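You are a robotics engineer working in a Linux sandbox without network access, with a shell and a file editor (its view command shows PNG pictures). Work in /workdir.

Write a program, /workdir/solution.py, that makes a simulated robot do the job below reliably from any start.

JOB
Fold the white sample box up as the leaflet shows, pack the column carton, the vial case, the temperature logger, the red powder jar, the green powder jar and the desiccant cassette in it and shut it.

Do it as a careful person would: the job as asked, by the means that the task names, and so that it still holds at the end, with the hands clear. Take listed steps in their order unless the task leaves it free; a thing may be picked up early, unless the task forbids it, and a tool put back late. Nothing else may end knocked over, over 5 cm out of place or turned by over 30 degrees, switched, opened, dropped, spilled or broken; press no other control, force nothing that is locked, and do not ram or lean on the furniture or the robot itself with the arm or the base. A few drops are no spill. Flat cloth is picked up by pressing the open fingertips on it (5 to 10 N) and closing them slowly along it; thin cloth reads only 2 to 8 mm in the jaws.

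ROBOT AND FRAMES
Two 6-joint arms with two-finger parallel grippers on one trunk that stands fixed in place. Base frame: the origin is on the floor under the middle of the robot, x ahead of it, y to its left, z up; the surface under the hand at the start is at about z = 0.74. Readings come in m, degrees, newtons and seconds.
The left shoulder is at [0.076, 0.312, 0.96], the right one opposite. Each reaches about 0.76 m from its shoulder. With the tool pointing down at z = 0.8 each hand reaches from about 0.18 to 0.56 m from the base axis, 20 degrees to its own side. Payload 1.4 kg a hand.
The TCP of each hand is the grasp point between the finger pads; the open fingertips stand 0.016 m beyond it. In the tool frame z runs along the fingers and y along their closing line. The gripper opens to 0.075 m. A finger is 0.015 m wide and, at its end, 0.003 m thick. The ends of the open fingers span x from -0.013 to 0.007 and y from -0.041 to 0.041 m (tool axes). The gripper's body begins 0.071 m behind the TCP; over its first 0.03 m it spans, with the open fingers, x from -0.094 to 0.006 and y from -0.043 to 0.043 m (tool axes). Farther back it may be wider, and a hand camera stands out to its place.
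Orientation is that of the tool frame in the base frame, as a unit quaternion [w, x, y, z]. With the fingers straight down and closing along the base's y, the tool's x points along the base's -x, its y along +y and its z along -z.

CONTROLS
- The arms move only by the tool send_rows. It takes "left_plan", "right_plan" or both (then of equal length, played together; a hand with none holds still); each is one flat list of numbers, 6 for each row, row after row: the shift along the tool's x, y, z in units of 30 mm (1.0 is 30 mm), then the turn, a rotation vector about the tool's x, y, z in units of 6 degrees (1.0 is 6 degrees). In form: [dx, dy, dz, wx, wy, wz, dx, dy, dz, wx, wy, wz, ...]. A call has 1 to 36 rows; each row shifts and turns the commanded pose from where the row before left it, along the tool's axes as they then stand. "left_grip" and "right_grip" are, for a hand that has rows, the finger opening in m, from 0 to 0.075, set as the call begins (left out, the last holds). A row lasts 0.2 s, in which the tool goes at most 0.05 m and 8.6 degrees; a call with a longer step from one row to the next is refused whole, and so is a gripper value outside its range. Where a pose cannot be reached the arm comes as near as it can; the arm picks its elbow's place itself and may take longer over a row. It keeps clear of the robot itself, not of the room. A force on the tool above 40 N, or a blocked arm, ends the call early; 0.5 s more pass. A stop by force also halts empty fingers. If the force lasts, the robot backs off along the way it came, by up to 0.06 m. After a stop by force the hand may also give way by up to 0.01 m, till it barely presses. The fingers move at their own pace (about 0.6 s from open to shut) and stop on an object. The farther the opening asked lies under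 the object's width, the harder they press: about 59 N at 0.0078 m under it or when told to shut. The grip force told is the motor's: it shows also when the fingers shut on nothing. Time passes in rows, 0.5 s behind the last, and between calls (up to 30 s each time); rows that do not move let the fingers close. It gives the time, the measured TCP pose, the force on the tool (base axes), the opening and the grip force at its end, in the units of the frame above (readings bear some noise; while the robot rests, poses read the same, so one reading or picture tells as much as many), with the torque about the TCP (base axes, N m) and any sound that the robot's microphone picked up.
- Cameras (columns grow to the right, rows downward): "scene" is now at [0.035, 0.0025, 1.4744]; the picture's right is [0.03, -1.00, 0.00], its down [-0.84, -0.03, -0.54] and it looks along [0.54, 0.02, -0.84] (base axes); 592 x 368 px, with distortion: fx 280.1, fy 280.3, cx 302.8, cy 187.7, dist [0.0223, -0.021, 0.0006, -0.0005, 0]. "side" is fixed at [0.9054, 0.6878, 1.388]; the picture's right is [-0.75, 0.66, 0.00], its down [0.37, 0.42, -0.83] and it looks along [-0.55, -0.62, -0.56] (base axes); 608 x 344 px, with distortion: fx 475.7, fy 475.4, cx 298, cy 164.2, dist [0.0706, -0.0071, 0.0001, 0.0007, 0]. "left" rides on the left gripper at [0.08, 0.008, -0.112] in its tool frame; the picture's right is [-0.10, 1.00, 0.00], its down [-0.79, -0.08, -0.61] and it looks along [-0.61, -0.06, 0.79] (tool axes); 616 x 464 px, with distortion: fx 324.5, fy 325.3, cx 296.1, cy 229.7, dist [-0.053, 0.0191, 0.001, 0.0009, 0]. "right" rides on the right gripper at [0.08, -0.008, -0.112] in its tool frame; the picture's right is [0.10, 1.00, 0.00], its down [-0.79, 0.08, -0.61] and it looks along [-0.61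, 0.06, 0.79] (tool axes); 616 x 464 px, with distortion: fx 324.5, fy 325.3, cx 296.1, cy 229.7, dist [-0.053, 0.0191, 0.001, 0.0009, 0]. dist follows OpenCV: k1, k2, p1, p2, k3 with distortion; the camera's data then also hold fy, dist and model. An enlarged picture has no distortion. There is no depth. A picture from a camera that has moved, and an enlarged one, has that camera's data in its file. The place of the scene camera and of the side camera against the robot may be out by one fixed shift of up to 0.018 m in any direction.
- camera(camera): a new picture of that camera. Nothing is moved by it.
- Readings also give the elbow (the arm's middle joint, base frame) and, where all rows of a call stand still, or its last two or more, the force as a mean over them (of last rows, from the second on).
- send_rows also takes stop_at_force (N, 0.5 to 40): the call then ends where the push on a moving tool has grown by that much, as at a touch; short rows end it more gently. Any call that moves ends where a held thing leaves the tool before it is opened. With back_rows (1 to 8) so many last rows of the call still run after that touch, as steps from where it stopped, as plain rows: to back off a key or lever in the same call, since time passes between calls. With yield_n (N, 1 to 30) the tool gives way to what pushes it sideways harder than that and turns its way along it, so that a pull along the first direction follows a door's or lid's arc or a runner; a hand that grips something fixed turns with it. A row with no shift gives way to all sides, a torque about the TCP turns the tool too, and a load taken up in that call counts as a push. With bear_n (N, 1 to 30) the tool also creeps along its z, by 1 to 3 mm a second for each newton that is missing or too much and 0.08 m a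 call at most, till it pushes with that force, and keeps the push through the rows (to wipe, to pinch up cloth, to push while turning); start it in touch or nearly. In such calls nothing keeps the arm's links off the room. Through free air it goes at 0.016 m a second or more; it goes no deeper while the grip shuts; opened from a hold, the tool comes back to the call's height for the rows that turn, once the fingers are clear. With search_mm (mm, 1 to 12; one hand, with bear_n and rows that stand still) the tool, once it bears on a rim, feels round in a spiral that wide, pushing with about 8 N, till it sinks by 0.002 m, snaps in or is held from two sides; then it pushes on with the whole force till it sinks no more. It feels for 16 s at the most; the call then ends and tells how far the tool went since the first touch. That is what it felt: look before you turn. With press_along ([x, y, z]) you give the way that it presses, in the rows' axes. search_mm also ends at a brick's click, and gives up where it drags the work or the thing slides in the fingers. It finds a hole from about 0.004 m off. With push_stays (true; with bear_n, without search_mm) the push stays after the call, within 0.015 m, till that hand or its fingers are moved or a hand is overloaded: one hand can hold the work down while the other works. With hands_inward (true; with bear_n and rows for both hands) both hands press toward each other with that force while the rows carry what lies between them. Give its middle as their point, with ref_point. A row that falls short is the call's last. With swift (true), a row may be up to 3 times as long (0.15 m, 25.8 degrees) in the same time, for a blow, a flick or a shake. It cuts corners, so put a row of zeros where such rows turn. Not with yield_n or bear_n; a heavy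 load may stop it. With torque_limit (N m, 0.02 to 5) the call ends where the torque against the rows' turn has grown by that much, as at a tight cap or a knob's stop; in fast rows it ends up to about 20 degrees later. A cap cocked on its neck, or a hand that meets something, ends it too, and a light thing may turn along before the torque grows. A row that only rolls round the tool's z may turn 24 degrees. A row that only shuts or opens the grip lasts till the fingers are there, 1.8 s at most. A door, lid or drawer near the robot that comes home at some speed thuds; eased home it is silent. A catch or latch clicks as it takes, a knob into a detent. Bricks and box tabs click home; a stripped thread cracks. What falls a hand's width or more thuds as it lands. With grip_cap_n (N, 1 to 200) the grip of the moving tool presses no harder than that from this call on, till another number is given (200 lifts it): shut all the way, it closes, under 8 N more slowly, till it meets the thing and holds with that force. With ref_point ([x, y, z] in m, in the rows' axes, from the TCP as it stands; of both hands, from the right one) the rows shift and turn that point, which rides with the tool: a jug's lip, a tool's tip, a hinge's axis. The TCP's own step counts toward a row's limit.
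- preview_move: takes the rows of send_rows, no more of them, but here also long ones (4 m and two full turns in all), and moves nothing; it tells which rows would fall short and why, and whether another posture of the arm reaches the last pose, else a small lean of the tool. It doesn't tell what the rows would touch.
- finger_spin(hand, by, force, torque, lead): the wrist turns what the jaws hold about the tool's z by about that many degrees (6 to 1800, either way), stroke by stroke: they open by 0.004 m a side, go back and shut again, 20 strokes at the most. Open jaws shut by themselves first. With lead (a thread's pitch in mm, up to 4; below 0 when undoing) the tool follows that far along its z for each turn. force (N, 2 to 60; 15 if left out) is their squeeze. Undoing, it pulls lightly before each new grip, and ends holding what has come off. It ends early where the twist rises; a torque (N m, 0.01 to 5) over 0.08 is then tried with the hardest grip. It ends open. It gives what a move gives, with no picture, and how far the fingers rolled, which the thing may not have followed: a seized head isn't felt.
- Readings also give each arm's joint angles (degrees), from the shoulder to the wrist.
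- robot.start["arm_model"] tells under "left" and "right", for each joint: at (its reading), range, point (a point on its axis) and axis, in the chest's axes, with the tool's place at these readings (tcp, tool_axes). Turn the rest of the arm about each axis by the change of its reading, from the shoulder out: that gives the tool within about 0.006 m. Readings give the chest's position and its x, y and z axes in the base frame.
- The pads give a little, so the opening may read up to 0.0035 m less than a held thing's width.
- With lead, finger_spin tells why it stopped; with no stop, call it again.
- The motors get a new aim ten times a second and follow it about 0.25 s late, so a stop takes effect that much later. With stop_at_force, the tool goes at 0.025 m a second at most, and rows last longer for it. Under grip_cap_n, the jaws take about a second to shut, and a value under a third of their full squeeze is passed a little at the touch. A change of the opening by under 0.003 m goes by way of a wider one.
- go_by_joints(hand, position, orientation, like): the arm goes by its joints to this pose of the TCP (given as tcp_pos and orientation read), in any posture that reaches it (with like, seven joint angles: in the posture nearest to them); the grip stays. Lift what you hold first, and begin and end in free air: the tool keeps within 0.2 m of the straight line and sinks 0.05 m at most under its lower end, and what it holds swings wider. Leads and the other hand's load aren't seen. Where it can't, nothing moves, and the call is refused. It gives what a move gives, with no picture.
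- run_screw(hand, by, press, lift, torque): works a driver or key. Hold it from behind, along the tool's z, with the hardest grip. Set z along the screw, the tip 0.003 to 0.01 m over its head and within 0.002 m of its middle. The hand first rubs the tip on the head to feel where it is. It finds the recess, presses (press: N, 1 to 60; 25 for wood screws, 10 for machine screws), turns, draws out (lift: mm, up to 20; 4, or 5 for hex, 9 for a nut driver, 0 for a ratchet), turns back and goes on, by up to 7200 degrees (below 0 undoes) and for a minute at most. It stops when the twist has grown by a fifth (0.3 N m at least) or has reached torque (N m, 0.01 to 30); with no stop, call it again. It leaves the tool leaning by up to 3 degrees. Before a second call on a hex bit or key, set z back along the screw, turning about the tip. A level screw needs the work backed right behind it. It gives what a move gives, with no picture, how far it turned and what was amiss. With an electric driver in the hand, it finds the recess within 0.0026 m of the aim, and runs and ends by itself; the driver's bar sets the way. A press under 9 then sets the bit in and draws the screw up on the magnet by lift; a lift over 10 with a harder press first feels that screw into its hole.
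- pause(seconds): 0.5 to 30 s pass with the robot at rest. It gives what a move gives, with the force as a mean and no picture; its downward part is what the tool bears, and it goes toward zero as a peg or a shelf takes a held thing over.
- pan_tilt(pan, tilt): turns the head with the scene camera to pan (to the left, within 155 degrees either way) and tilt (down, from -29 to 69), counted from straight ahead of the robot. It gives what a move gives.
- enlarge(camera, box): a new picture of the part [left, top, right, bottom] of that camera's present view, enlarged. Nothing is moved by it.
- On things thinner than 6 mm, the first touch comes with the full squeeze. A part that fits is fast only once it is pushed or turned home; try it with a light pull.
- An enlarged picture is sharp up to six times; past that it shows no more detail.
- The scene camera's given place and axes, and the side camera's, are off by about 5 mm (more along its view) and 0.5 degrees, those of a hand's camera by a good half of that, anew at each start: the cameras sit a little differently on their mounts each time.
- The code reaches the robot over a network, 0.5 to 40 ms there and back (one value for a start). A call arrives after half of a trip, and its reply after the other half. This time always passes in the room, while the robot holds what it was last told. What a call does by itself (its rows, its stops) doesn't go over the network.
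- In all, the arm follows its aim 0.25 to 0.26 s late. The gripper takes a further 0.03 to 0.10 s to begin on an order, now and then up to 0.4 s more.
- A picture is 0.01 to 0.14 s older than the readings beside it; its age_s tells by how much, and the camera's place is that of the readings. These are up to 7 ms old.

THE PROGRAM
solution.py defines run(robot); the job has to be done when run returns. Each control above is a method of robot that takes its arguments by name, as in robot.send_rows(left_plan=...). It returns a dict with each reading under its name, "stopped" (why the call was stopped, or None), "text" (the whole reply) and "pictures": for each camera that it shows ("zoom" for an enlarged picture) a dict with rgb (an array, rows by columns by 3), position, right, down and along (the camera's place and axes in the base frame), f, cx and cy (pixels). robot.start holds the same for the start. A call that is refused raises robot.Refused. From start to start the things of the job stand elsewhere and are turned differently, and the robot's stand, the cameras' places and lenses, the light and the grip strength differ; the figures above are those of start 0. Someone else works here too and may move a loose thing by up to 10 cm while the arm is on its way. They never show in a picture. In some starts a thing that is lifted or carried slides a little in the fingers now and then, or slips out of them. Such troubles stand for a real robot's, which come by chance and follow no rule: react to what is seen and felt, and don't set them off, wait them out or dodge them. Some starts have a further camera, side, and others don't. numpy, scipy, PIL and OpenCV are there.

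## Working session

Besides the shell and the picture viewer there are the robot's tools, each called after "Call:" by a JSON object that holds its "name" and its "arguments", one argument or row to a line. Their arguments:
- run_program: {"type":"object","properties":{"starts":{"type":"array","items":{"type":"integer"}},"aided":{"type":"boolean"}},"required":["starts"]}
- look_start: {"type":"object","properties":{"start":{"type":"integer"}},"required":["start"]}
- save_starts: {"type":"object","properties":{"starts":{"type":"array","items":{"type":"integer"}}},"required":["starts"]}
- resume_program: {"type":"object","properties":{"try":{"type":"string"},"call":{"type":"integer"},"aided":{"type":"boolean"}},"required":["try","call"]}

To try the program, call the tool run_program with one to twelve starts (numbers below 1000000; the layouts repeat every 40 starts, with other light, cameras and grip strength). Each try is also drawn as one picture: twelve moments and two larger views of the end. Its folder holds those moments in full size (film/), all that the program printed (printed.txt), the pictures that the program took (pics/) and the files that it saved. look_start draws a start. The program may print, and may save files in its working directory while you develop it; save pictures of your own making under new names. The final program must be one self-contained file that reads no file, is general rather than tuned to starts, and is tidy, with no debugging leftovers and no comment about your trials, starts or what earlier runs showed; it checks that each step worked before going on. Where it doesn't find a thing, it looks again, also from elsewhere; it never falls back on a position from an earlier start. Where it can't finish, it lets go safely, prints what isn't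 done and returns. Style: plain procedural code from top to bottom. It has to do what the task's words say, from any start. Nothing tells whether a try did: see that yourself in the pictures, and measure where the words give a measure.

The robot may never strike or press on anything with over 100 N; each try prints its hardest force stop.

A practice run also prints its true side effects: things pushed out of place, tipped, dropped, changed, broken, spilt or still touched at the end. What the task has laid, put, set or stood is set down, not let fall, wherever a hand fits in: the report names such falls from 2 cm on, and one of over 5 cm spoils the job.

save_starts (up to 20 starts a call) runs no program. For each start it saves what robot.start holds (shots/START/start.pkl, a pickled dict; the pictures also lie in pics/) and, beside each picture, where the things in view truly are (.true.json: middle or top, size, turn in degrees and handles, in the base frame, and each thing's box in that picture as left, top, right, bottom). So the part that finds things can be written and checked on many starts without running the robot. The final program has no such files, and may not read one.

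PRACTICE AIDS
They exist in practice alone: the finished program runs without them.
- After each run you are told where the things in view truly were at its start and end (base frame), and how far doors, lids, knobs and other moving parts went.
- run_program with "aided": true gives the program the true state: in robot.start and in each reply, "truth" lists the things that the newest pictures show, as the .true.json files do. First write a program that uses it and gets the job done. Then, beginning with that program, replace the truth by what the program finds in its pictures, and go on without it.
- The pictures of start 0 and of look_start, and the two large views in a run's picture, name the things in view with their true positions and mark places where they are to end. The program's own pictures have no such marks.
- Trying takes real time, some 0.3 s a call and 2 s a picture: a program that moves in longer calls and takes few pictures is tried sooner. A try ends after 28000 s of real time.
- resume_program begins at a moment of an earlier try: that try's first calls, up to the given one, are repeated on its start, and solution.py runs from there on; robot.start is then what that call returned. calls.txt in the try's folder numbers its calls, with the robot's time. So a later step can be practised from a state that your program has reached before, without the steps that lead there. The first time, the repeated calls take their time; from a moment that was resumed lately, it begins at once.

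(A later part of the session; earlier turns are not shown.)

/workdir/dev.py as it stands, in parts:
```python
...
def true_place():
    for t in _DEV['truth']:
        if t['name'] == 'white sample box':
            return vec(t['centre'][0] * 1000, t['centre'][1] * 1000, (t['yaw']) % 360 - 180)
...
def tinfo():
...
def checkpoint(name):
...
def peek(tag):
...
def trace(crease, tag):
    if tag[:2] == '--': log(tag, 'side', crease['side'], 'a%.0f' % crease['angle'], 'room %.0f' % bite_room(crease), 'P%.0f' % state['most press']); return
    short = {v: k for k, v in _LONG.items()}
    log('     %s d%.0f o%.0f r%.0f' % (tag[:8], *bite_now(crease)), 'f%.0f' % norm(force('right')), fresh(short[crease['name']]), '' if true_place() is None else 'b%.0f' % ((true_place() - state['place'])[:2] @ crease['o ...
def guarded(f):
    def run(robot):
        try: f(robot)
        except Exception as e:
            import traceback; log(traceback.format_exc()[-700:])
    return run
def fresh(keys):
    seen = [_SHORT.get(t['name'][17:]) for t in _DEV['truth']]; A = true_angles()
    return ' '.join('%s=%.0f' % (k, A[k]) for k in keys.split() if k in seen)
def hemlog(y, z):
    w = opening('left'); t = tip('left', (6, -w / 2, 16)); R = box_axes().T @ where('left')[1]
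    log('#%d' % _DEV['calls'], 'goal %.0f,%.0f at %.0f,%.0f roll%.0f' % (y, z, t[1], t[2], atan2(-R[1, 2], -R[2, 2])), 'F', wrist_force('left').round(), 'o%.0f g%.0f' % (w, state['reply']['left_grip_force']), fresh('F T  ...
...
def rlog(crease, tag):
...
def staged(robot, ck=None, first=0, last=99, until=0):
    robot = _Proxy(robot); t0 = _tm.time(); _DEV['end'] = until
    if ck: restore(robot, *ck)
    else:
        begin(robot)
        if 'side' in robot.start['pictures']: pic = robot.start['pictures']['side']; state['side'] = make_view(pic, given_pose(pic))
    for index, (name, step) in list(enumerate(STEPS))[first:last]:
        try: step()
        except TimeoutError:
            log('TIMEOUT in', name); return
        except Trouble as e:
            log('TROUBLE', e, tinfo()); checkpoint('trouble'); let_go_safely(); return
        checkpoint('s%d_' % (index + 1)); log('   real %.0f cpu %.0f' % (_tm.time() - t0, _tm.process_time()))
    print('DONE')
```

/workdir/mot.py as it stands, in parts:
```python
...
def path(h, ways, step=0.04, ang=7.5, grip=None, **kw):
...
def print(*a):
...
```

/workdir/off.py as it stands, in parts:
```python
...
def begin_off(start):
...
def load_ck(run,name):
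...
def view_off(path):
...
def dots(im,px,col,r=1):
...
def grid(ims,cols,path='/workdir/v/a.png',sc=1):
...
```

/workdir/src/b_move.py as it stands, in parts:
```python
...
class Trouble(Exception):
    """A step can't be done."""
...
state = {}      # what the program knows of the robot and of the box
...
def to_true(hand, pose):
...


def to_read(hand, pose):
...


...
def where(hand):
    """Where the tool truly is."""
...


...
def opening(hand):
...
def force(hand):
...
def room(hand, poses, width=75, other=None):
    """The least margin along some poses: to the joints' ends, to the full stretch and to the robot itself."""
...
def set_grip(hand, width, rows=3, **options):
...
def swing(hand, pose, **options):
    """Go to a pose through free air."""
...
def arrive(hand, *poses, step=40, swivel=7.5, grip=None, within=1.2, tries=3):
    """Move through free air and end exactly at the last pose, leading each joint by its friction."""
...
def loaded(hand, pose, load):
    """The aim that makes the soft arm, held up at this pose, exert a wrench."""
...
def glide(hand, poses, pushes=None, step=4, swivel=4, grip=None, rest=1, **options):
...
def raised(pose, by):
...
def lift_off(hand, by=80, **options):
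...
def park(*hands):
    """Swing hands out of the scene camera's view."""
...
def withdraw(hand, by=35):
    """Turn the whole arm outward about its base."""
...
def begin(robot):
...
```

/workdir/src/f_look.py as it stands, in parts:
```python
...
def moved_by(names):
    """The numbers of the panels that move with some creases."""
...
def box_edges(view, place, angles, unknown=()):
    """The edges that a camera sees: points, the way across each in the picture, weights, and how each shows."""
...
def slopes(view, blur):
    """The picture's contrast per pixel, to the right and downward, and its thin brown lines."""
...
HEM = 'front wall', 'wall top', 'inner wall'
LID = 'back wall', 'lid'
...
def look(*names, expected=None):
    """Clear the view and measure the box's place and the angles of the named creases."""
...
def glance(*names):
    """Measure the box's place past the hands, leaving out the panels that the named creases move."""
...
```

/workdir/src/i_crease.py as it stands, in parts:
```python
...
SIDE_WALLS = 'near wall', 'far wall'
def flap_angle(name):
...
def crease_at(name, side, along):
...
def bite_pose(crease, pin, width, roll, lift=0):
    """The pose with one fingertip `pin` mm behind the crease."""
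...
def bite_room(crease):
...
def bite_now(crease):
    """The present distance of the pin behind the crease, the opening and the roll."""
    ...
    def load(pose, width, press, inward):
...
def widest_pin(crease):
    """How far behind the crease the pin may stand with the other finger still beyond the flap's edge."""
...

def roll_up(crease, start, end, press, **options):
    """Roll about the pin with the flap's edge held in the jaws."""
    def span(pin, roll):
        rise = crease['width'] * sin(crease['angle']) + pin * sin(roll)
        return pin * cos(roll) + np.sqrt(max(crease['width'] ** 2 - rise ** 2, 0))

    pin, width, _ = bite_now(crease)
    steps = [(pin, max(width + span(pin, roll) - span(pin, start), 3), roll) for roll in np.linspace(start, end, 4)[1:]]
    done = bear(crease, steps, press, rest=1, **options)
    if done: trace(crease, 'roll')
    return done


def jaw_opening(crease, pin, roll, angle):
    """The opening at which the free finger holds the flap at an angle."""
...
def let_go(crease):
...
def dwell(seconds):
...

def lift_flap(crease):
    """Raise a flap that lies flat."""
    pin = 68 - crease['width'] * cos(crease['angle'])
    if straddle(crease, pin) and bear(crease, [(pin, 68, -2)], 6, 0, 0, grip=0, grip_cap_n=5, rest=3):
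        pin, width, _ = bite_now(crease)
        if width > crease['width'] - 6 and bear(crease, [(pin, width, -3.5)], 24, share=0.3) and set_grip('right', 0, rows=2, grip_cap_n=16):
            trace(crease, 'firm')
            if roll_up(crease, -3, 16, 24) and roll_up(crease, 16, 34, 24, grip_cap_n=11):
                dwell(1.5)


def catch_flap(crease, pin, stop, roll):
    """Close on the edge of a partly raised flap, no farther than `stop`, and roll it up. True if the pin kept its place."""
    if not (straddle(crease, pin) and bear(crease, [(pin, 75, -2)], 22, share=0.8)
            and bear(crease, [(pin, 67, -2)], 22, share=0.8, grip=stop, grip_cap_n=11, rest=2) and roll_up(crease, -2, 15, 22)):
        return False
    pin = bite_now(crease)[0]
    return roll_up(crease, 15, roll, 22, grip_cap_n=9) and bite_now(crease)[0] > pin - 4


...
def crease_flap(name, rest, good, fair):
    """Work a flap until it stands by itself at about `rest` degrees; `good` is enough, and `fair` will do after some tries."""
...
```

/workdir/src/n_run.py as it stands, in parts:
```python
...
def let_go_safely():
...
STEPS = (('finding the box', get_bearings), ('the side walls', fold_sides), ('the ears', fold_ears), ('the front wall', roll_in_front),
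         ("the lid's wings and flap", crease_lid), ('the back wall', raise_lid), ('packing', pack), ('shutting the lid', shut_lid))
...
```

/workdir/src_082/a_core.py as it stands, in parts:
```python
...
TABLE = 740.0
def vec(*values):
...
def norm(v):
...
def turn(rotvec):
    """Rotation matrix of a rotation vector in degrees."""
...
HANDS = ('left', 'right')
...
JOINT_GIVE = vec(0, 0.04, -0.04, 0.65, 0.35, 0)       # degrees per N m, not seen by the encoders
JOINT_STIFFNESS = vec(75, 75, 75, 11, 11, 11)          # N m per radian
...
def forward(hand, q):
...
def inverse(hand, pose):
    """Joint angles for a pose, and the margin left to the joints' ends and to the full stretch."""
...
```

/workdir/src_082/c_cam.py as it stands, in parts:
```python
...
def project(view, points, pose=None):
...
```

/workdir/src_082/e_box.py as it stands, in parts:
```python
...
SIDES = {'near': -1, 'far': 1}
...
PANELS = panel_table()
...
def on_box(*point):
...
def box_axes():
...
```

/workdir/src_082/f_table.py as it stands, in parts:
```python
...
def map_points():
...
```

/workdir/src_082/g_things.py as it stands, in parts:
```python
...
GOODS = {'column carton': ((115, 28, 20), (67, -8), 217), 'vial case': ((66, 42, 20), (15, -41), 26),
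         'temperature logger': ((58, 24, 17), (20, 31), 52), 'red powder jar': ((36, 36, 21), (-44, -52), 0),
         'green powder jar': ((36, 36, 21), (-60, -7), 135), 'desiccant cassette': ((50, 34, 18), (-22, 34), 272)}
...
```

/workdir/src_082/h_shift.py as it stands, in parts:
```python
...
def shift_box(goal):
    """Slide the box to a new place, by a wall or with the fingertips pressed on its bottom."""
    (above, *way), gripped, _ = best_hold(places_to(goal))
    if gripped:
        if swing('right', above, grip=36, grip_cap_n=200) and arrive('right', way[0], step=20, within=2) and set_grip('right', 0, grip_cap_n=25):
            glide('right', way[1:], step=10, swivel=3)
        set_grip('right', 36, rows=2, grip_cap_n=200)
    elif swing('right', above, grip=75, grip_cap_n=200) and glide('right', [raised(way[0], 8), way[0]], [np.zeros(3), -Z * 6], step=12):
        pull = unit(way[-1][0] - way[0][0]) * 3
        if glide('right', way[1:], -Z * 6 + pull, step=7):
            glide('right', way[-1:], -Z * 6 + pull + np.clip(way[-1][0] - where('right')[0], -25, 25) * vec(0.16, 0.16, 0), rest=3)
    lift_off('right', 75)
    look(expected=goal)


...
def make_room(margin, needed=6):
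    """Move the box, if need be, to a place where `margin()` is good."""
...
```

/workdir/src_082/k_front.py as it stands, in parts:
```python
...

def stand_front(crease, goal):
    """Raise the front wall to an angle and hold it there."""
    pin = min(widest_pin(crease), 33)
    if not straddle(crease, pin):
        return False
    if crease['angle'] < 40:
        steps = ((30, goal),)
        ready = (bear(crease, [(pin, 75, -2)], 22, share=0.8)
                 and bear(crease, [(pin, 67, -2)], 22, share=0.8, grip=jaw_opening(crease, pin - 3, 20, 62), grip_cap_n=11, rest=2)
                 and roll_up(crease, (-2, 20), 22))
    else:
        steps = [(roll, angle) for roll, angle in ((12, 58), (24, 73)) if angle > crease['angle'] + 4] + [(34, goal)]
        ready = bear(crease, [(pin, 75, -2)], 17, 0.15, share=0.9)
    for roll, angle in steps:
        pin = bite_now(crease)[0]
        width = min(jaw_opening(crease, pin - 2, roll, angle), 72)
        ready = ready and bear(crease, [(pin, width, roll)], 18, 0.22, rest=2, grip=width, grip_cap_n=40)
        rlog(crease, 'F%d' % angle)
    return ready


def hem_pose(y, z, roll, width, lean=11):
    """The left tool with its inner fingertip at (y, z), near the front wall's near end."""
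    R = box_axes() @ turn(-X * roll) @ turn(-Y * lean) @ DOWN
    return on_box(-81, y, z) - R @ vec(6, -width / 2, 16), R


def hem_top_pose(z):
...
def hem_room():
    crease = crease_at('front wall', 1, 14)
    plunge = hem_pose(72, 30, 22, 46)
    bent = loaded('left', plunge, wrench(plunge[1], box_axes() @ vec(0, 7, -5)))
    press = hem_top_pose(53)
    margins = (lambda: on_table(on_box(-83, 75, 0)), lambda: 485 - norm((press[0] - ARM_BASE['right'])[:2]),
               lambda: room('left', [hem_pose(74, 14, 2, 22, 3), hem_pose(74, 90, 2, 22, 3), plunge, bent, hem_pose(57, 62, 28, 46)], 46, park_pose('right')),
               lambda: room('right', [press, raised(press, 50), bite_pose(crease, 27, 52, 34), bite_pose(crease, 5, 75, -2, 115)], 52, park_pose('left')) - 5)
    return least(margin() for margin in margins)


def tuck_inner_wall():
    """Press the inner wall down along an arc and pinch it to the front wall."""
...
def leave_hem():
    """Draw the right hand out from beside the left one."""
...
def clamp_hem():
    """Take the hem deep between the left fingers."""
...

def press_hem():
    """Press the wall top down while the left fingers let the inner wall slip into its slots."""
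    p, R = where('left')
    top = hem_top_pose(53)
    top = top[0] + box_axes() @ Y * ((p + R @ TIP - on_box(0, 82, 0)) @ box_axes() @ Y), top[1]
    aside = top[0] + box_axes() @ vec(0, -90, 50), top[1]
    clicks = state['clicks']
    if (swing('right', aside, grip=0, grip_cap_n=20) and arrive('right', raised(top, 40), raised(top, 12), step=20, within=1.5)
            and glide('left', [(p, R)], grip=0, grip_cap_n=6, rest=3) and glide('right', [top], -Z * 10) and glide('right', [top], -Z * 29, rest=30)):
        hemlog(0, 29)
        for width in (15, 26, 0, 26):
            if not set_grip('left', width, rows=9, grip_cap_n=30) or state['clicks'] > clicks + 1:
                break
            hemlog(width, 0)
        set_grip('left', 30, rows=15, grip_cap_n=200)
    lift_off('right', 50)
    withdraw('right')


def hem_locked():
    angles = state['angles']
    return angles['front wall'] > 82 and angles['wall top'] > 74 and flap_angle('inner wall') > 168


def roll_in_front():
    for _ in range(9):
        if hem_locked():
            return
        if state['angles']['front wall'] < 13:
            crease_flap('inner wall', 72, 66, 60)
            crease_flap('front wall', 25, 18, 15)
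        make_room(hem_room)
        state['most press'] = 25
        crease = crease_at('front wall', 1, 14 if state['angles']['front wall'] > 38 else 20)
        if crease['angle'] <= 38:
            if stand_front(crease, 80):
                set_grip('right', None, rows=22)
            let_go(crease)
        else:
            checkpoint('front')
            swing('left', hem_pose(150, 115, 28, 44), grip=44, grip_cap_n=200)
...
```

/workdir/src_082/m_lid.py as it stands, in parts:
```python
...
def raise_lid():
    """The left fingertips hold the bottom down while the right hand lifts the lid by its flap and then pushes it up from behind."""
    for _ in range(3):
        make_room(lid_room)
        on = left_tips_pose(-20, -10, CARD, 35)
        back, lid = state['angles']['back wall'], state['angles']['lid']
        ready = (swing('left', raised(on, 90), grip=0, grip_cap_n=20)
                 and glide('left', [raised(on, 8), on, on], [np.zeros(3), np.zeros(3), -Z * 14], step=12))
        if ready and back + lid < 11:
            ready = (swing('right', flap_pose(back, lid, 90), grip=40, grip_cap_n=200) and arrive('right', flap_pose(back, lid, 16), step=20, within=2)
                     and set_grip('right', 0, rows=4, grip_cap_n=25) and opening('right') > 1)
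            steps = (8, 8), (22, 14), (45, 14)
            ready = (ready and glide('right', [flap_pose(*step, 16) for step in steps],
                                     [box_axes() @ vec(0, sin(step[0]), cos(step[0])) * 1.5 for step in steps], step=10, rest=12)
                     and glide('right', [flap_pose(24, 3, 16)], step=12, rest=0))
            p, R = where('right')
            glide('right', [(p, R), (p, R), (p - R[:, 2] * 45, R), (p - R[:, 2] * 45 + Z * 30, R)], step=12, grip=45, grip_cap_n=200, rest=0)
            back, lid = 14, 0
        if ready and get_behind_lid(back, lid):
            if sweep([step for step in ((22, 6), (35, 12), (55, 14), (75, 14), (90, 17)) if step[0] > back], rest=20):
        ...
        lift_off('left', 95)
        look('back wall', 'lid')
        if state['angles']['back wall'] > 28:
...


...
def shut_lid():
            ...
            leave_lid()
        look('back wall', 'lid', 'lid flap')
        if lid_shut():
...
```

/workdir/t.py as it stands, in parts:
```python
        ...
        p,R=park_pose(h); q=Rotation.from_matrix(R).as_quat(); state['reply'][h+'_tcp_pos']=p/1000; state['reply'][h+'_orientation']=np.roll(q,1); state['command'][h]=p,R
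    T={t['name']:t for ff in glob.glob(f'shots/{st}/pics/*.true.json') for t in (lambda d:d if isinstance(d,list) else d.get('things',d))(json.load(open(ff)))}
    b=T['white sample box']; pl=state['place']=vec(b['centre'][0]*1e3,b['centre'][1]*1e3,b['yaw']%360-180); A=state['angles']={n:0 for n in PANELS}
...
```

```bash
cd /workdir && for d in runs/082_*; do echo $d $(ls $d/looks | grep scene); grep -B9 -A3 "peek" $d/log.txt | cut -c1-140 | head -40; done 2>/dev/null | head -120
```

```text
runs/082_start0
runs/082_start11
runs/082_start12
runs/082_start15 p0411_scene.png p0441_scene.png
  look #396 t900  () [ 395. -176.   -0.] 0.36 ERR [ 5.   8.  -0.4]
  make room 6 [ 392. -172.    0.] 8
CHECKPOINT front396 t 900.4
#402 F58 d18.3 o61.1 r14.3 g0 F=48 T=2 I=60 nS=78 fS=81 nFE=85 fFE=86 [-5. -8.  0.]
#403 F73 d15.9 o46.6 r24.5 g0 F=67 T=3 I=60 nS=78 fS=81 nFE=85 fFE=86 [ -4. -13.   0.]
#404 F85 d15.8 o42.9 r34.6 g2 F=80 T=3 I=56 nS=78 fS=81 nFE=87 fFE=87 [ -4. -14.   0.]
#407 goal 57,61 at 58,67 roll29 F [-0. -2. -6.] o46 g0 F=81 T=6 I=88 nS=78 fS=81 nFE=87 fFE=88 [ -4. -14.   0.]
#408 goal 57,53 at 57,64 roll29 F [ -0.  -1. -10.] o46 g1 F=82 T=7 I=93 nS=79 fS=81 nFE=88 fFE=88 [ -4. -14.   0.]
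#409 goal 60,43 at 57,62 roll30 F [ -1.   1. -13.] o46 g2 F=82 T=7 I=97 nS=81 fS=81 nFE=88 fFE=88 [ -4. -14.   0.]
  peek #409 hem
  #415 TEXT ['left hand out of reach, approached as far as the arm can: row 17 (row 17: joint 4 at its end (1 is at the shoulder); short by 
  look #416 t944 F=46 T=28 I=38 () [ 396. -182.   -0.] 0.39 ERR [ 5.2  8.  -0.4]
  make room 2 [ 392. -172.    0.] 8
  look #426 t972  () [ 394. -174.   -0.] 0.36 ERR [ 5.5  9.2 -0.4]
CHECKPOINT front426 t 972.1
#433 F58 d16.6 o59.6 r14.4 g0 F=46 T=3 I=64 nS=78 fS=81 nFE=85 fFE=86 [-6. -9.  0.]
#434 F73 d12.6 o45.9 r25.4 g0 F=63 T=3 I=64 nS=78 fS=81 nFE=85 fFE=86 [ -4. -14.   0.]
#435 F85 d12.3 o40.7 r33.7 g0 F=74 T=3 I=64 nS=78 fS=81 nFE=85 fFE=86 [ -4. -17.   0.]
#437 goal 57,61 at 56,67 roll29 F [-0. -1. -4.] o46 g1 F=74 T=6 I=92 nS=78 fS=81 nFE=86 fFE=86 [ -4. -17.   0.]
#438 goal 57,53 at 54,66 roll30 F [-1.  0. -9.] o46 g2 F=76 T=6 I=93 nS=79 fS=81 nFE=88 fFE=87 [ -4. -17.   0.]
#439 goal 60,43 at 57,62 roll31 F [ -1.   3. -11.] o47 g3 F=75 T=8 I=100 nS=82 fS=82 nFE=87 fFE=87 [ -4. -17.   0.]
  peek #439 hem
  #445 TEXT ['left hand out of reach, approached as far as the arm can: row 17 (row 17: joint 4 at its end (1 is at the shoulder); short by 
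  look #446 t1012 F=44 T=28 I=42 () [ 395. -183.   -1.] 0.40 ERR [ 4.8  7.8 -0.8]
  make room 1 [ 392. -172.    0.] 8
runs/082_start17 p0337_scene.png
#327 F58 d22.5 o58.3 r12.0 g0 F=55 T=1 I=64 nS=83 fS=81 nFE=84 fFE=84 [-0. -0. -0.]
#328 F73 d21.5 o51.6 r23.9 g0 F=70 T=1 I=64 nS=82 fS=81 nFE=86 fFE=85 [-0. -2. -0.]
#329 F85 d20.8 o46.6 r34.0 g0 F=84 T=1 I=64 nS=82 fS=81 nFE=88 fFE=88 [-0. -2. -0.]
#331 goal 57,61 at 60,60 roll27 F [ 0. -2. -4.] o46 g0 F=84 T=5 I=90 nS=82 fS=81 nFE=88 fFE=88 [-0. -2. -0.]
#332 goal 57,53 at 60,53 roll28 F [-0. -0. -7.] o46 g1 F=84 T=6 I=102 nS=82 fS=82 nFE=88 fFE=88 [-0. -2. -0.]
#333 goal 60,43 at 61,48 roll28 F [-0.  2. -9.] o46 g3 F=85 T=7 I=106 nS=83 fS=83 nFE=89 fFE=89 [-0. -2. -0.]
#334 goal 65,36 at 62,48 roll30 F [  0.   3. -11.] o47 g3 F=85 T=7 I=107 nS=83 fS=83 nFE=89 fFE=89 [-0. -2. -0.]
  #335 STOP row 7 (left hand): the arm was blocked (hand on something o of 7
#335 goal 72,30 at 54,55 roll27 F [0. 0. 0.] o46 g0 F=74 T=6 I=104 nS=84 fS=84 nFE=87 fFE=87 [ 1. -7.  1.]
  peek #335 hem
  look #343 t796 F=44 T=30 I=40 () [ 386. -237.   -2.] 0.37 
  make room -1 [ 392. -200.   -8.] 12
  REFUSED send_rows row 1 steps farther than a row can; nothing moved
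runs/082_start2
runs/082_start4
runs/082_start7 p0406_scene.png p0438_scene.png
CHECKPOINT front389 t 852.4
#395 F58 d27.1 o62.6 r12.5 g0 F=56 T=3 I=64 nS=78 fS=80 nFE=85 fFE=85 [ 1. -2. -0.]
#396 F73 d25.9 o54.9 r24.1 g0 F=70 T=2 I=64 nS=78 fS=80 nFE=85 fFE=85 [ 1. -4. -0.]
#397 F85 d26.1 o51.2 r34.1 g0 F=83 T=2 I=64 nS=78 fS=80 nFE=88 fFE=88 [ 1. -4. -0.]
#401 goal 57,61 at 57,60 roll28 F [-0.  0. -3.] o46 g0 F=82 T=6 I=88 nS=78 fS=80 nFE=88 fFE=88 [ 1. -4. -0.]
#402 goal 57,53 at 57,55 roll28 F [-1.  1. -5.] o46 g1 F=84 T=7 I=95 nS=80 fS=80 nFE=89 fFE=88 [ 1. -4. -0.]
#403 goal 60,43 at 58,51 roll30 F [-1.  4. -8.] o46 g4 F=84 T=7 I=100 nS=82 fS=81 nFE=89 fFE=88 [ 1. -4. -0.]
  #404 STOP row 7 (left hand): the arm was blocked (hand on something o of 7
#404 goal 65,36 at 48,51 roll33 F [0. 0. 0.] o46 g1 F=78 T=7 I=103 nS=83 fS=84 nFE=87 fFE=88 [  2. -10.  -0.]
  peek #404 hem
  look #412 t899 F=45 T=28 I=36 () [ 386. -220.  -10.] 0.40 
  make room -3 [ 380. -200.   -8.] 12
  look #423 t925  () [ 370. -221.   -6.] 0.25 
  look #424 t925  () [ 370. -221.   -6.] 0.29 
CHECKPOINT front424 t 924.6
#430 F58 d-13.3 o30.1 r16.7 g1 F=46 T=1 I=60 nS=64 fS=82 nFE=85 fFE=82 [ 3. -3. -0.]
#431 F73 d-15.1 o21.1 r26.2 g11 F=59 T=10 I=64 nS=64 fS=81 nFE=85 fFE=83 [ 4. -3. -2.]
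#432 F85 d-16.9 o19.8 r36.1 g16 F=65 T=13 I=65 nS=64 fS=81 nFE=85 fFE=84 [ 4.  1. -2.]
#436 goal 57,61 at 63,80 roll28 F [  2.  -6. -10.] o46 g0 F=65 T=13 I=72 nS=64 fS=81 nFE=85 fFE=84 [ 4.  1. -2.]
  peek #436 hem
  look #443 t986 F=46 T=3 I=57 () [ 385. -198.  -10.] 0.30 
CHECKPOINT front443 t 985.6
#449 F58 d-6.1 o31.9 r15.6 g0 F=42 T=1 I=60 nS=64 fS=81 nFE=85 fFE=78 [ -4. -10.  -0.]
```

```bash
cd /workdir && cat > t12.py <<'EOF'
exec(open('off.py').read())
import time
exec(open('t11.py').read().split('\n',1)[1].split('#---')[0]) if False else None
def log(*a): print(*a)
def sighted(*a): pass
def setpose(h,pose,w):
    p,R=to_read(h,pose); q=Rotation.from_matrix(R).as_quat(); state['reply'][h+'_tcp_pos']=p/1000; state['reply'][h+'_orientation']=np.roll(q,1); state['command'][h]=p,R; state['reply'][h+'_opening']=w/1000
ims=[]
for st,ck,n,err,d in ((15,'front396',411,(-4,-14,0),16),(15,'front426',441,(-4,-17,0),12),(17,'front321',337,(1,-7,1),21),(7,'front389',406,(2,-10,0),26),(7,'front424',438,(4,1,-2),-17)):
    begin_off(st); load_ck('082_start%d'%st,ck)
    f=sorted(glob.glob('runs/082_start%d/pics/*_zoom.png'%st)); f=[x for x in f if abs(int(os.path.basename(x)[:3])-n)<=1]
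    setpose('right',bite_pose(crease_at('front wall',1,14),d,50,34),50); setpose('left',hem_pose(57,60,28,46),46)
    p0=state['place']+0
    v=view_off(f[-1]); box_view=lambda *a: v
    t=time.time(); glance(*HEM); print(st,f[-1],state['place']-p0,'true',err,'%.1f'%(time.time()-t))
    im=v['rgb'].copy(); e=box_edges(v,state['place'],state['angles'],moved_by(HEM)); m=(slopes(v,0.8)[...,0]==0); im[m]=(im[m]*0.6).astype(np.uint8); dots(im,project(v,e[0]),(255,0,0)); ims.append(im)
grid(ims[:4],2)
EOF
python3 t12.py
```

```text
15 runs/082_start15/pics/410_zoom.png [-2.   0.5  0. ] true (-4, -14, 0) 0.2Traceback (most recent call last):
  File "/workdir/t12.py", line 14, in <module>
    v=view_off(f[-1]); box_view=lambda *a: v
               ~^^^^
IndexError: list index out of range
```

```bash
cd /workdir && for s in 15 17 7; do ls runs/082_start$s/pics | grep png | tail -12 | tr '\n' ' '; echo; done; grep -n "enlarge" runs/082_start15/calls.txt | tail -8;  grep -n "enlarge" runs/082_start17/calls.txt | tail -4;  grep -n "enlarge" runs/082_start7/calls.txt | tail -12; python3 -c "
import json
for n in (410,): print(json.load(open('runs/082_start15/pics/%d_zoom.json'%n)))"
```

```text
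402_zoom.png 410_zoom.png 423_zoom.png 436_zoom.png 446_zoom.png 461_zoom.png 462_zoom.png 467_zoom.png 478_zoom.png 492_zoom.png 493_zoom.png 498_zoom.png 
266_zoom.png 277_zoom.png 290_zoom.png 302_zoom.png 316_zoom.png 328_zoom.png 341_zoom.png 354_zoom.png 367_zoom.png 383_zoom.png 384_zoom.png 390_zoom.png 
403_zoom.png 415_zoom.png 426_zoom.png 438_zoom.png 455_zoom.png 456_zoom.png 462_zoom.png 474_zoom.png 475_zoom.png 489_zoom.png 490_zoom.png 495_zoom.png 
396:396 900.4 s enlarge
410:410 932.3 s enlarge
411:411 932.3 s enlarge
416:416 944.4 s enlarge
426:426 972.1 s enlarge
440:440 999.8 s enlarge
441:441 999.8 s enlarge
446:446 1011.6 s enlarge
321:321 749.5 s enlarge
336:336 783.5 s enlarge
337:337 783.5 s enlarge
343:343 796.0 s enlarge
355:355 774.4 s enlarge
367:367 801.2 s enlarge
377:377 825.9 s enlarge
389:389 852.4 s enlarge
405:405 886.1 s enlarge
406:406 886.1 s enlarge
412:412 898.7 s enlarge
423:423 924.6 s enlarge
424:424 925.0 s enlarge
437:437 973.2 s enlarge
438:438 973.2 s enlarge
443:443 985.6 s enlarge
{'position': [0.0298, -0.0162, 1.4711], 'right': [-0.2093, -0.9778, 0.0], 'down': [-0.8461, 0.1811, -0.5014], 'along': [0.4903, -0.105, -0.8652], 'f': 816.3, 'cx': 120.3, 'cy': 178.9, 'age_s': 0.024}
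```

```bash
cd /workdir && sed -i "s/'front396',411/'front396',462/; s/'front426',441/'front426',493/; s/'front321',337/'front321',384/; s/'front389',406/'front389',456/; s/'front424',438/'front424',490/; s/-n)<=1/-n)<=0/" t12.py && python3 t12.py
```

```text
15 runs/082_start15/pics/462_zoom.png [ 1.5 -7.5 -0.3] true (-4, -14, 0) 0.2
15 runs/082_start15/pics/493_zoom.png [  2.  -11.   -0.9] true (-4, -17, 0) 0.3
17 runs/082_start17/pics/384_zoom.png [ 2.  -7.5  0.6] true (1, -7, 1) 0.2
7 runs/082_start7/pics/456_zoom.png [ 5.  -9.5 -0.6] true (2, -10, 0) 0.3
7 runs/082_start7/pics/490_zoom.png [-7.   6.   1.3] true (4, 1, -2) 0.2
```

View /workdir/v/a.png

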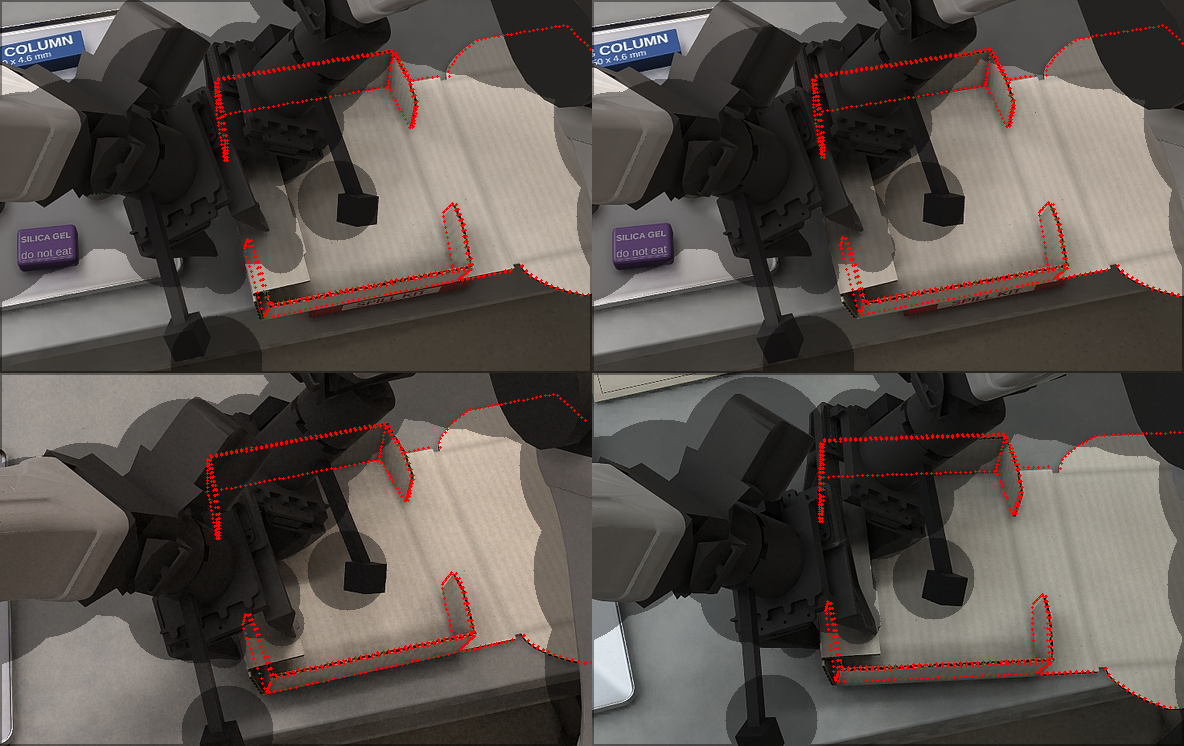

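```bash
cd /workdir && python3 - <<'EOF'
p='src/k_front.py'; s=open(p).read()
def rep(a,b):
    global s
    assert s.count(a)==1,(a,s.count(a)); s=s.replace(a,b)
i=s.index("def stand_front"); j=s.index("def hem_pose")
s=s[:i]+'''def front_crease():
    return crease_at('front wall', 1, 22)


def stand_front(goal):
    """Raise the front wall toward an angle and hold it there."""
    crease = front_crease()
    pin = min(widest_pin(crease) + 4 * (crease['angle'] > 38), 34)
    stop = jaw_opening(crease, pin - 1, 34, goal)
    if catch_flap(crease, pin, stop, 34):
        set_grip('right', None, rows=3, grip_cap_n=14)
    rlog(crease, 'stand')
    return not state['lost']['right']


def front_upright():
    """See where the held front wall stands and set it upright. False if the finger behind it leaves the inner wall no room."""
    glance(*HEM)
    crease = front_crease()
    pin, width, roll = bite_now(crease)
    goal = jaw_opening(crease, pin, roll, 88)
    rlog(crease, 'glance %.1f' % goal)
    if pin + crease['flex'] < 23.5 or abs(goal - width) > 9 or (where('right')[1] @ vec(0, -width / 2, 16) + where('right')[0])[2] > TABLE + 12:
        return False
    if abs(goal - width) > 1:
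        set_grip('right', goal, rows=4, grip_cap_n=16)
    rlog(crease, 'upright')
    return opening('right') < goal + 2.5 and set_grip('right', None, rows=1, grip_cap_n=40)


'''+s[j:]
rep("    crease = crease_at('front wall', 1, 14)\n    plunge","    crease = front_crease()\n    plunge")
rep("bite_pose(crease, 27, 52, 34), bite_pose(crease, 5, 75, -2, 115)","bite_pose(crease, 30, 55, 34), bite_pose(crease, 5, 75, -2, 115)")
i=s.index("def press_hem")
s=s[:i]+'''def press_hem():
    """Press the wall top down while the left fingers let the inner wall slip into its slots."""
    park('right')
    state['angles'].update(dict.fromkeys(SIDE_WALLS, 88))
    glance(*HEM)
    top, clicks = hem_top_pose(53), state['clicks']
    hemlog(0, 2)
    aside = top[0] + box_axes() @ vec(0, -90, 50), top[1]
    if (swing('right', aside, grip=0, grip_cap_n=20) and arrive('right', raised(top, 40), raised(top, 12), step=20, within=1.5)
            and glide('left', [where('left')], grip=0, grip_cap_n=6, rest=3) and glide('right', [top], -Z * 10) and glide('right', [top], -Z * 29, rest=30)):
        hemlog(0, 29)
        for width, press in ((15, 29), (26, 29), (0, 29), (26, 29), (0, 31), (26, 31), (0, 33), (26, 33)):
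            if state['clicks'] > clicks + 1 or not (glide('right', [top], -Z * press, rest=0) and set_grip('left', width, rows=7, grip_cap_n=30)):
                break
            hemlog(width, press)
        set_grip('left', 30, rows=15, grip_cap_n=200)
    lift_off('right', 50)
    withdraw('right')


def make_hem():
    make_room(hem_room, 0)
    checkpoint('front')
    if not (stand_front(86) and front_upright()):
        dwell(3)
        let_go(front_crease())
    elif swing('left', hem_pose(140, 112, 28, 44), grip=44, grip_cap_n=200) and tuck_inner_wall():
        hemlog(0, 1)
        if leave_hem() and clamp_hem():
            press_hem()
        lift_off('left', 90, grip=30, grip_cap_n=200)
    else:
        peek('hem')
        p, R = where('left')
        glide('left', [(p, R), hem_pose(60, 62, 28, 46), hem_pose(63, 100, 28, 46), hem_pose(140, 110, 28, 46)], step=12, grip=46, rest=0)
        let_go(front_crease())


def hem_locked():
    angles = state['angles']
    return angles['front wall'] > 82 and angles['wall top'] > 74 and flap_angle('inner wall') > 168


def roll_in_front():
    for _ in range(12):
        state['most press'] = 25
        if state['angles']['front wall'] < 13:
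            crease_flap('inner wall', 72, 62, 58)
            crease_flap('front wall', 25, 18, 15)
        if state['angles']['front wall'] < 40:
            make_room(lambda: bite_room(front_crease()), 3)
            if stand_front(84):
                dwell(5)
            let_go(front_crease())
        else:
            make_hem()
        look(*HEM)
        if hem_locked():
            state['angles'].update({**dict.fromkeys(SIDE_WALLS, 89), **{side + ' front ear': 90 for side in SIDES}})
            return
    raise Trouble('the inner wall would not lock')
'''
open(p,'w').write(s)

p='src/m_lid.py'; s=open(p).read()
rep("look('back wall', 'lid')","look(*LID)")
rep("look('back wall', 'lid', 'lid flap')","look(*LID, 'lid flap')")
open(p,'w').write(s)

p='dev.py'; s=open(p).read()
rep("""        except Trouble as e:
            log('TROUBLE', e, tinfo()); checkpoint('trouble'); let_go_safely(); return
""","""        except Exception as e:
            import traceback
            log('TROUBLE', e, tinfo(), '' if isinstance(e, Trouble) else traceback.format_exc()[-900:]); checkpoint('trouble')
            if index == 0: return
            try: let_go_safely(); look()
            except TimeoutError: return
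            except Exception as e: log('TROUBLE again', e)
""")
rep("""'f%.0f' % norm(force('right')), fresh""","""'f%.0f g%.0f' % (norm(force('right')), state['reply']['right_grip_force']), fresh""")
open(p,'w').write(s)
p='src/h_shift.py'; s=open(p).read()
rep("""    lift_off('right', 75)
    look(expected=goal)""","""    log('  shifted', 'wall' if gripped else 'drag')
    lift_off('right', 75)
    look(expected=goal)""")
open(p,'w').write(s)
EOF
cat src/g_things.py src/f_table.py
```

```text
# ---------------------------------------------------------------- the things to pack
# For each: its length, width and height, its place on the box's bottom (where it lies along y), and its hue in degrees.

GOODS = {'column carton': ((115, 28, 20), (67, -8), 217), 'vial case': ((66, 42, 20), (15, -41), 26),
         'temperature logger': ((58, 24, 17), (20, 31), 52), 'red powder jar': ((36, 36, 21), (-44, -52), 0),
         'green powder jar': ((36, 36, 21), (-60, -7), 135), 'desiccant cassette': ((50, 34, 18), (-22, 34), 272)}


def thing_corners(found, inset=0):
    """Points round a thing's coloured part, `inset` mm inside it; of a jar, that part is its cap."""
    length, width, height = found['size']
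    if length == width:
        corners = [((width / 2 - inset) * cos(a), (width / 2 - inset) * sin(a), z) for a in range(0, 360, 20) for z in (height - 9 + inset, height - inset)]
    else:
        corners = [(x * (length / 2 - inset), y * (width / 2 - inset), z) for x in (-1, 1) for y in (-1, 1) for z in (inset, height - inset)]
    return found['foot'] + np.array(corners) @ turn(Z * found['heading']).T


def coloured_patches(view, hue, scale):
    """The outlines of the patches of some hue; `scale` is the picture's pixels per mm."""
    smooth = cv2.GaussianBlur(view['rgb'].astype(np.float32) + 4, (0, 0), 0.7)
    pale = smooth[(np.ptp(smooth, axis=-1) < 0.33 * smooth.max(-1)) & (smooth.max(-1) > 90)]
    white = np.median(pale / pale.mean(-1, keepdims=True), 0) if len(pale) else 1
    hues, saturation, value = cv2.split(cv2.cvtColor((smooth / white / 255).astype(np.float32), cv2.COLOR_RGB2HSV))
    off = np.abs((hues - hue + 180) % 360 - 180)
    mask = (off < (13 if hue < 90 else 27)) & (saturation > (0.5 if 10 < hue < 90 else 0.33)) & (value > 0.1)

    def disc(size):
        return cv2.getStructuringElement(cv2.MORPH_ELLIPSE, (int(size * scale) | 1,) * 2)

    def outlines(mask):
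        return cv2.findContours(mask, cv2.RETR_EXTERNAL, cv2.CHAIN_APPROX_NONE)[0]

    mask = cv2.morphologyEx(mask.astype(np.uint8), cv2.MORPH_CLOSE, disc(4.5))
    cv2.drawContours(mask, outlines(mask), -1, 1, -1)
    return [cv2.convexHull(outline)[:, 0] for outline in outlines(cv2.morphologyEx(mask, cv2.MORPH_OPEN, disc(4.5)))]


def fit_thing(view, hull, size):
    """The place of a thing of some size whose outline fits a patch best, and the misfit in mm."""
    at, axes = view['pose']
    ray = axes @ vec(*(hull.mean(0) - view['centre']) / view['f'], 1)
    depth = (TABLE + 3 + size[2] * 0.7 - at[2]) / min(ray[2], -0.1)
    ways = np.array([(cos(a), sin(a)) for a in range(0, 360, 10)])
    reach = (hull @ ways.T).max(0) + 0.5

    def thing(x):
        return dict(foot=vec(x[0], x[1], TABLE + 3), heading=x[2], size=size)

    def misses(x):
        miss = ((project(view, thing_corners(thing(x), 4)) @ ways.T).max(0) - reach) * depth / view['f'][0] + 3
        return miss - 0.75 * miss.mean()

    fit = min((least_squares(misses, vec(*(at + ray * depth)[:2], heading), loss='soft_l1', diff_step=1e-4, max_nfev=25)
               for heading in ((-100, -40, 20) if size[0] != size[1] else (20,))), key=lambda fit: fit.cost)
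    return thing(fit.x), np.sqrt(np.mean(fit.fun ** 2))


def find_thing(name, view, known=None):
    """A thing's foot, heading and size as it lies, or None if the picture doesn't show it."""
    (length, width, height), _, hue = GOODS[name]
    scale = view['f'][0] * max(-view['pose'][1][2, 2], 0.6) / (view['pose'][0][2] - TABLE - height)
    best = (3.5, None)
    for hull in coloured_patches(view, hue, scale):
        if 0.2 < cv2.contourArea(hull) / (scale ** 2 * length * width) < 5:
            for size, doubt in (((length, width, height), 0), ((length, height, width), 0.7))[:1 + (length > width)]:
                found, misfit = fit_thing(view, hull, known or size)
                if misfit + doubt < best[0] and found['foot'][0] > state['table edge'] and norm(found['foot'] - on_box(0, 200, 0)) < 450:
                    best = misfit + doubt, found
    spotted(name, view, best)
    return best[1]


def find_things():
    """Where each thing is: looked for from above, then in a wider picture, and then with the left hand's camera."""
    found = dict.fromkeys(GOODS)
    for attempt in range(5):
        if attempt < 2:
            wide = 120 * attempt
            view = scene_view(np.array([on_box(x, y, 0) for x in (-190 - wide, 230 + wide) for y in (-100 - wide, 470 + wide)]))
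        else:
            target = on_box(*((0, 0), (-60, 280), (60, 280))[attempt - 2], 0)
            swing('left', looking_pose('left', target, turn(-Z * 30) @ turn(-Y * 20) @ DOWN, 300), rest=2)
            view = hand_view('left')
        found = {name: thing or find_thing(name, view) for name, thing in found.items()}
        if all(found.values()):
            return found
    raise Trouble('the %s was not found' % next(name for name in GOODS if not found[name]))


# ---------------------------------------------------------------- the free part of the table

MAP_CORNER, MAP_SHAPE, MAP_STEP = vec(60, -760), (190, 290), 4


def map_points():
    rows, columns = np.mgrid[:MAP_SHAPE[0], :MAP_SHAPE[1]]
    return np.stack([MAP_CORNER[0] + rows * MAP_STEP, MAP_CORNER[1] + columns * MAP_STEP, np.full(MAP_SHAPE, TABLE)], -1)


def behind_robot(view, points):
    """Which points the robot hides from a camera."""
    eye = view['pose'][0]
    rays = points - eye
    rays = rays / np.linalg.norm(rays, axis=-1, keepdims=True)
    hidden = (eye + rays * (PLATE[1][2] - eye[2]) / rays[..., 2:])[..., 0] < PLATE[1][0]
    for hand in HANDS:
        shoulder, elbow = chain(hand, inverse(hand, where(hand))[0])[1][1:3]
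        for *middle, radius in list(arm_spheres(hand, where(hand), 75)) + [(*shoulder, 60), (*elbow, 55)]:
            hidden |= np.linalg.norm(np.cross(middle - eye, rays), axis=-1) < radius + 12
    return hidden


def map_table(view):
    """Note the table's near edge, and how far each spot is from anything but the box."""
    flat, seen = overhead(view, cv2.GaussianBlur(view['rgb'].astype(np.float32), (0, 0), 0.8), MAP_CORNER, MAP_SHAPE, MAP_STEP, TABLE)
    seen &= ~behind_robot(view, map_points())
    card = np.zeros(MAP_SHAPE, np.uint8)
    for name in PANELS:
        cv2.fillPoly(card, [np.round((panel_corners(name)[:, :2] - MAP_CORNER) / MAP_STEP)[:, ::-1].astype(np.int32)], 1)
    apart = cv2.distanceTransform(1 - card, cv2.DIST_L2, 3) * MAP_STEP
    levels = np.log(flat + 5)
    change = levels - np.median(levels[seen & (apart > 12) & (apart < 40)], axis=0)
    light, tint = change.mean(-1), np.ptp(change, axis=-1)
    first_seen = np.argmax(seen.any(1))
    seen &= apart > 14
    band = np.abs(map_points()[0, :, 1] - state['place'][1] + 100) < 250
    off = (seen & ((light < -0.45) | (tint > 0.1)))[:, band].sum(1) > 0.6 * np.maximum(seen[:, band].sum(1), 10)
    off[int((state['place'][0] - 100 - MAP_CORNER[0]) / MAP_STEP):] = False
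    last = np.flatnonzero(off).max(initial=first_seen - 3)
    sharp = cv2.morphologyEx(light, cv2.MORPH_GRADIENT, np.ones((3, 3))) > 0.17
    other = (seen & (sharp | (tint > 0.12) | (light > 0.42))).astype(np.uint8)
    other[:last + 6] = 0
    _, labels, sizes, _ = cv2.connectedComponentsWithStats(other)
    other &= sizes[labels, cv2.CC_STAT_AREA] > 25
    state['table edge'] = MAP_CORNER[0] + (last + 1) * MAP_STEP
    state['free'] = cv2.distanceTransform(1 - other, cv2.DIST_L2, 3) * MAP_STEP


def free_round(points):
    """The least distance from some points to anything else on the table."""
    cells = (np.atleast_2d(points)[:, :2] - MAP_CORNER) / MAP_STEP
    return map_coordinates(state['free'], cells.T, order=1, mode='constant').min()
```

```bash
cd /workdir && python3 - <<'EOF'
p='src/i_crease.py'; s=open(p).read()
def rep(a,b):
    global s
    assert s.count(a)==1,(a,s.count(a)); s=s.replace(a,b)
rep("def roll_up(crease, start, end, press, **options):\n    \"\"\"Roll about the pin with the flap's edge held in the jaws.\"\"\"",
    "def roll_up(crease, start, end, press, stop=3, **options):\n    \"\"\"Roll about the pin with the flap's edge held in the jaws, which close no farther than `stop`.\"\"\"")
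rep("span(pin, start), 3), roll)","span(pin, start), stop), roll)")
rep("roll_up(crease, -2, 15, 22))","roll_up(crease, -2, 15, 22, stop))")
rep("roll_up(crease, 15, roll, 22, grip_cap_n=9)","roll_up(crease, 15, roll, 22, stop, grip_cap_n=9)")
open(p,'w').write(s)
EOF
cat > mock.py <<'EOF'
exec(open('off.py').read())
import sys,time,collections
def log(*a):
    if '-v' in sys.argv: print(*a)
trace=rlog=hemlog=say=checkpoint=peek=sighted=spotted=lambda *a: None
wrist_force=true_place=lambda *a: 0
class Mock:
    class Refused(Exception): pass
    def __init__(s,start): s.start=start; s.r=dict(start); s.t=0; s.calls=0
    def pose(s,h):
        w,x,y,z=s.r[h+'_orientation']; return np.array(s.r[h+'_tcp_pos'])*1000,Rotation.from_quat([x,y,z,w]).as_matrix()
    def put(s,h,p,R): s.r[h+'_tcp_pos']=list(p/1000); s.r[h+'_orientation']=list(np.roll(Rotation.from_matrix(R).as_quat(),1))
    def send_rows(s,**k):
        n=0; s.calls+=1
        for h in HANDS:
            if h+'_plan' in k:
                rows=np.reshape(k[h+'_plan'],(-1,6)); n=len(rows); assert 1<=n<=36,n
                p,R=s.cmd.get(h) or s.pose(h)
                for r in rows:
                    assert norm(r[:3])*30<=50 and norm(r[3:])*6<=8.6,(r,h)
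                    p=p+R@r[:3]*30; R=R@turn(r[3:]*6)
                    m=inverse(h,(p,R))[1]
                    if m<0: s.bad[(s.stage,h,sys._getframe(3).f_code.co_name,sys._getframe(2).f_code.co_name)].append(round(m))
                s.cmd[h]=p,R
                # the arm stays where the load holds it
                tp=to_true(h,(p,R)); q=inverse(h,tp)[0]; g=q.copy()
                for _ in range(25): g=g+0.5*(q-inverse(h,loaded(h,forward(h,g),state['push'][h]))[0])
                pose=forward(h,g); tq=np.radians(q-g)*JOINT_STIFFNESS
                s.put(h,*to_read(h,forward(h,g+JOINT_GIVE*tq*0.93)))
                if h+'_grip' in k:
                    assert 0<=k[h+'_grip']<=0.075
                    s.r[h+'_opening']=max(k[h+'_grip'],s.floor(h)/1000)
            else: assert h+'_grip' not in k
        s.t+=n*0.2+0.5; s.r.update(stopped=None,text=''); return dict(s.r)
    def floor(s,h):
        names=[f.function for f in __import__('inspect').stack(0)]
        return 52 if 'lift_flap' in names else s.held if h=='left' and 'pack' in names else 2.2
    def go_by_joints(s,**k): return dict(s.r)
def mock(st,edge):
    global look,glance,find_things,find_thing,hand_view,shift_box
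    begin_off(st); r=Mock(state['robot'].start); r.cmd={}; r.bad=collections.defaultdict(list); r.stage=0; begin(r); park(*HANDS)
    T={t['name']:t for ff in glob.glob(f'shots/{st}/pics/*.true.json') for t in (lambda d:d if isinstance(d,list) else d.get('things',d))(json.load(open(ff)))}
    b=T['white sample box']; pl=state['place']=vec(b['centre'][0]*1e3,b['centre'][1]*1e3,b['yaw']%360-180); A=state['angles']={n:0 for n in PANELS}
    P=map_points(); ty=T['vial case']['centre'][1]*1e3-42
    other=(P[...,1]>ty-112)|((P[...,0]>edge+(345 if edge<200 else 395))&(P[...,1]>pl[1]-200))
    state['free']=cv2.distanceTransform(1-other.astype(np.uint8),cv2.DIST_L2,3)*4; state['table edge']=edge; state['shifts']=0
    things={n:dict(foot=vec(T[n]['centre'][0]*1e3,T[n]['centre'][1]*1e3,743),heading=T[n]['yaw'],size=GOODS[n][0]) for n in GOODS}
    def look(*names,expected=None):
        park(*HANDS)
        if expected is not None: state['place']=expected+0.; log('   moved to',expected)
        if not names: return
        n=names[0]; a=A[n]
        if names==HEM:
            if a<40: A[n]=44
            else: A.update(zip(HEM,(89,85,94)))
        elif names[:2]==LID: A.update(zip(names,(42,10) if len(names)==2 else (90,90,90)))
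        elif 'ear' in n: A[n]=85
        elif n in ('inner wall','lid flap'): A[n]=15 if a<13 else 30 if a<20 else 66
        else: A[n]=15 if a<13 else 28 if a<20 else 70 if a<45 else 90
    glance=lambda *a: None
    find_things=lambda: things
    def find_thing(name,view,known): r.held=known[1]; f=things[name]; things[name]=dict(f,foot=on_box(*GOODS[name][1],3),heading=state['place'][2]+90); return f
    hand_view=lambda h: None
    r.held=0
    for i,(name,step) in list(enumerate(STEPS))[1:]:
        r.stage=i+1; t0,c0=r.t,time.time(); step(); print(st,name,'sim %.0f cpu %.0f'%(r.t-t0,time.time()-c0),state['place'].round(),state['shifts'])
    for k,v in r.bad.items(): print('   beyond',k,min(v),len(v))
for st,edge in eval(sys.argv[1]): mock(st,edge)
EOF
time python3 mock.py "((2,195),)" 
```

```text
2 the side walls sim 136 cpu 7 [ 368. -228.  -16.] 1
2 the ears sim 100 cpu 1 [ 368. -228.  -16.] 1
2 the front wall sim 263 cpu 4 [ 368. -228.  -16.] 1Traceback (most recent call last):
  File "/workdir/mock.py", line 68, in <module>
    for st,edge in eval(sys.argv[1]): mock(st,edge)
                                      ~~~~^^^^^^^^^
  File "/workdir/mock.py", line 66, in mock
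    r.stage=i+1; t0,c0=r.t,time.time(); step(); print(st,name,'sim %.0f cpu %.0f'%(r.t-t0,time.time()-c0),state['place'].round(),state['shifts'])
                                        ~~~~^^
  File "/workdir/src/n_run.py", line 40, in crease_lid
    crease_flap(side + ' wing', 93, 89.5, 87)
    ~~~~~~~~~~~^^^^^^^^^^^^^^^^^^^^^^^^^^^^^^
  File "/workdir/src/i_crease.py", line 222, in crease_flap
    raise Trouble('the %s would not stay up' % name)
Trouble: the near wing would not stay up

real	0m18.605s
user	0m18.368s
sys	0m0.139s
```

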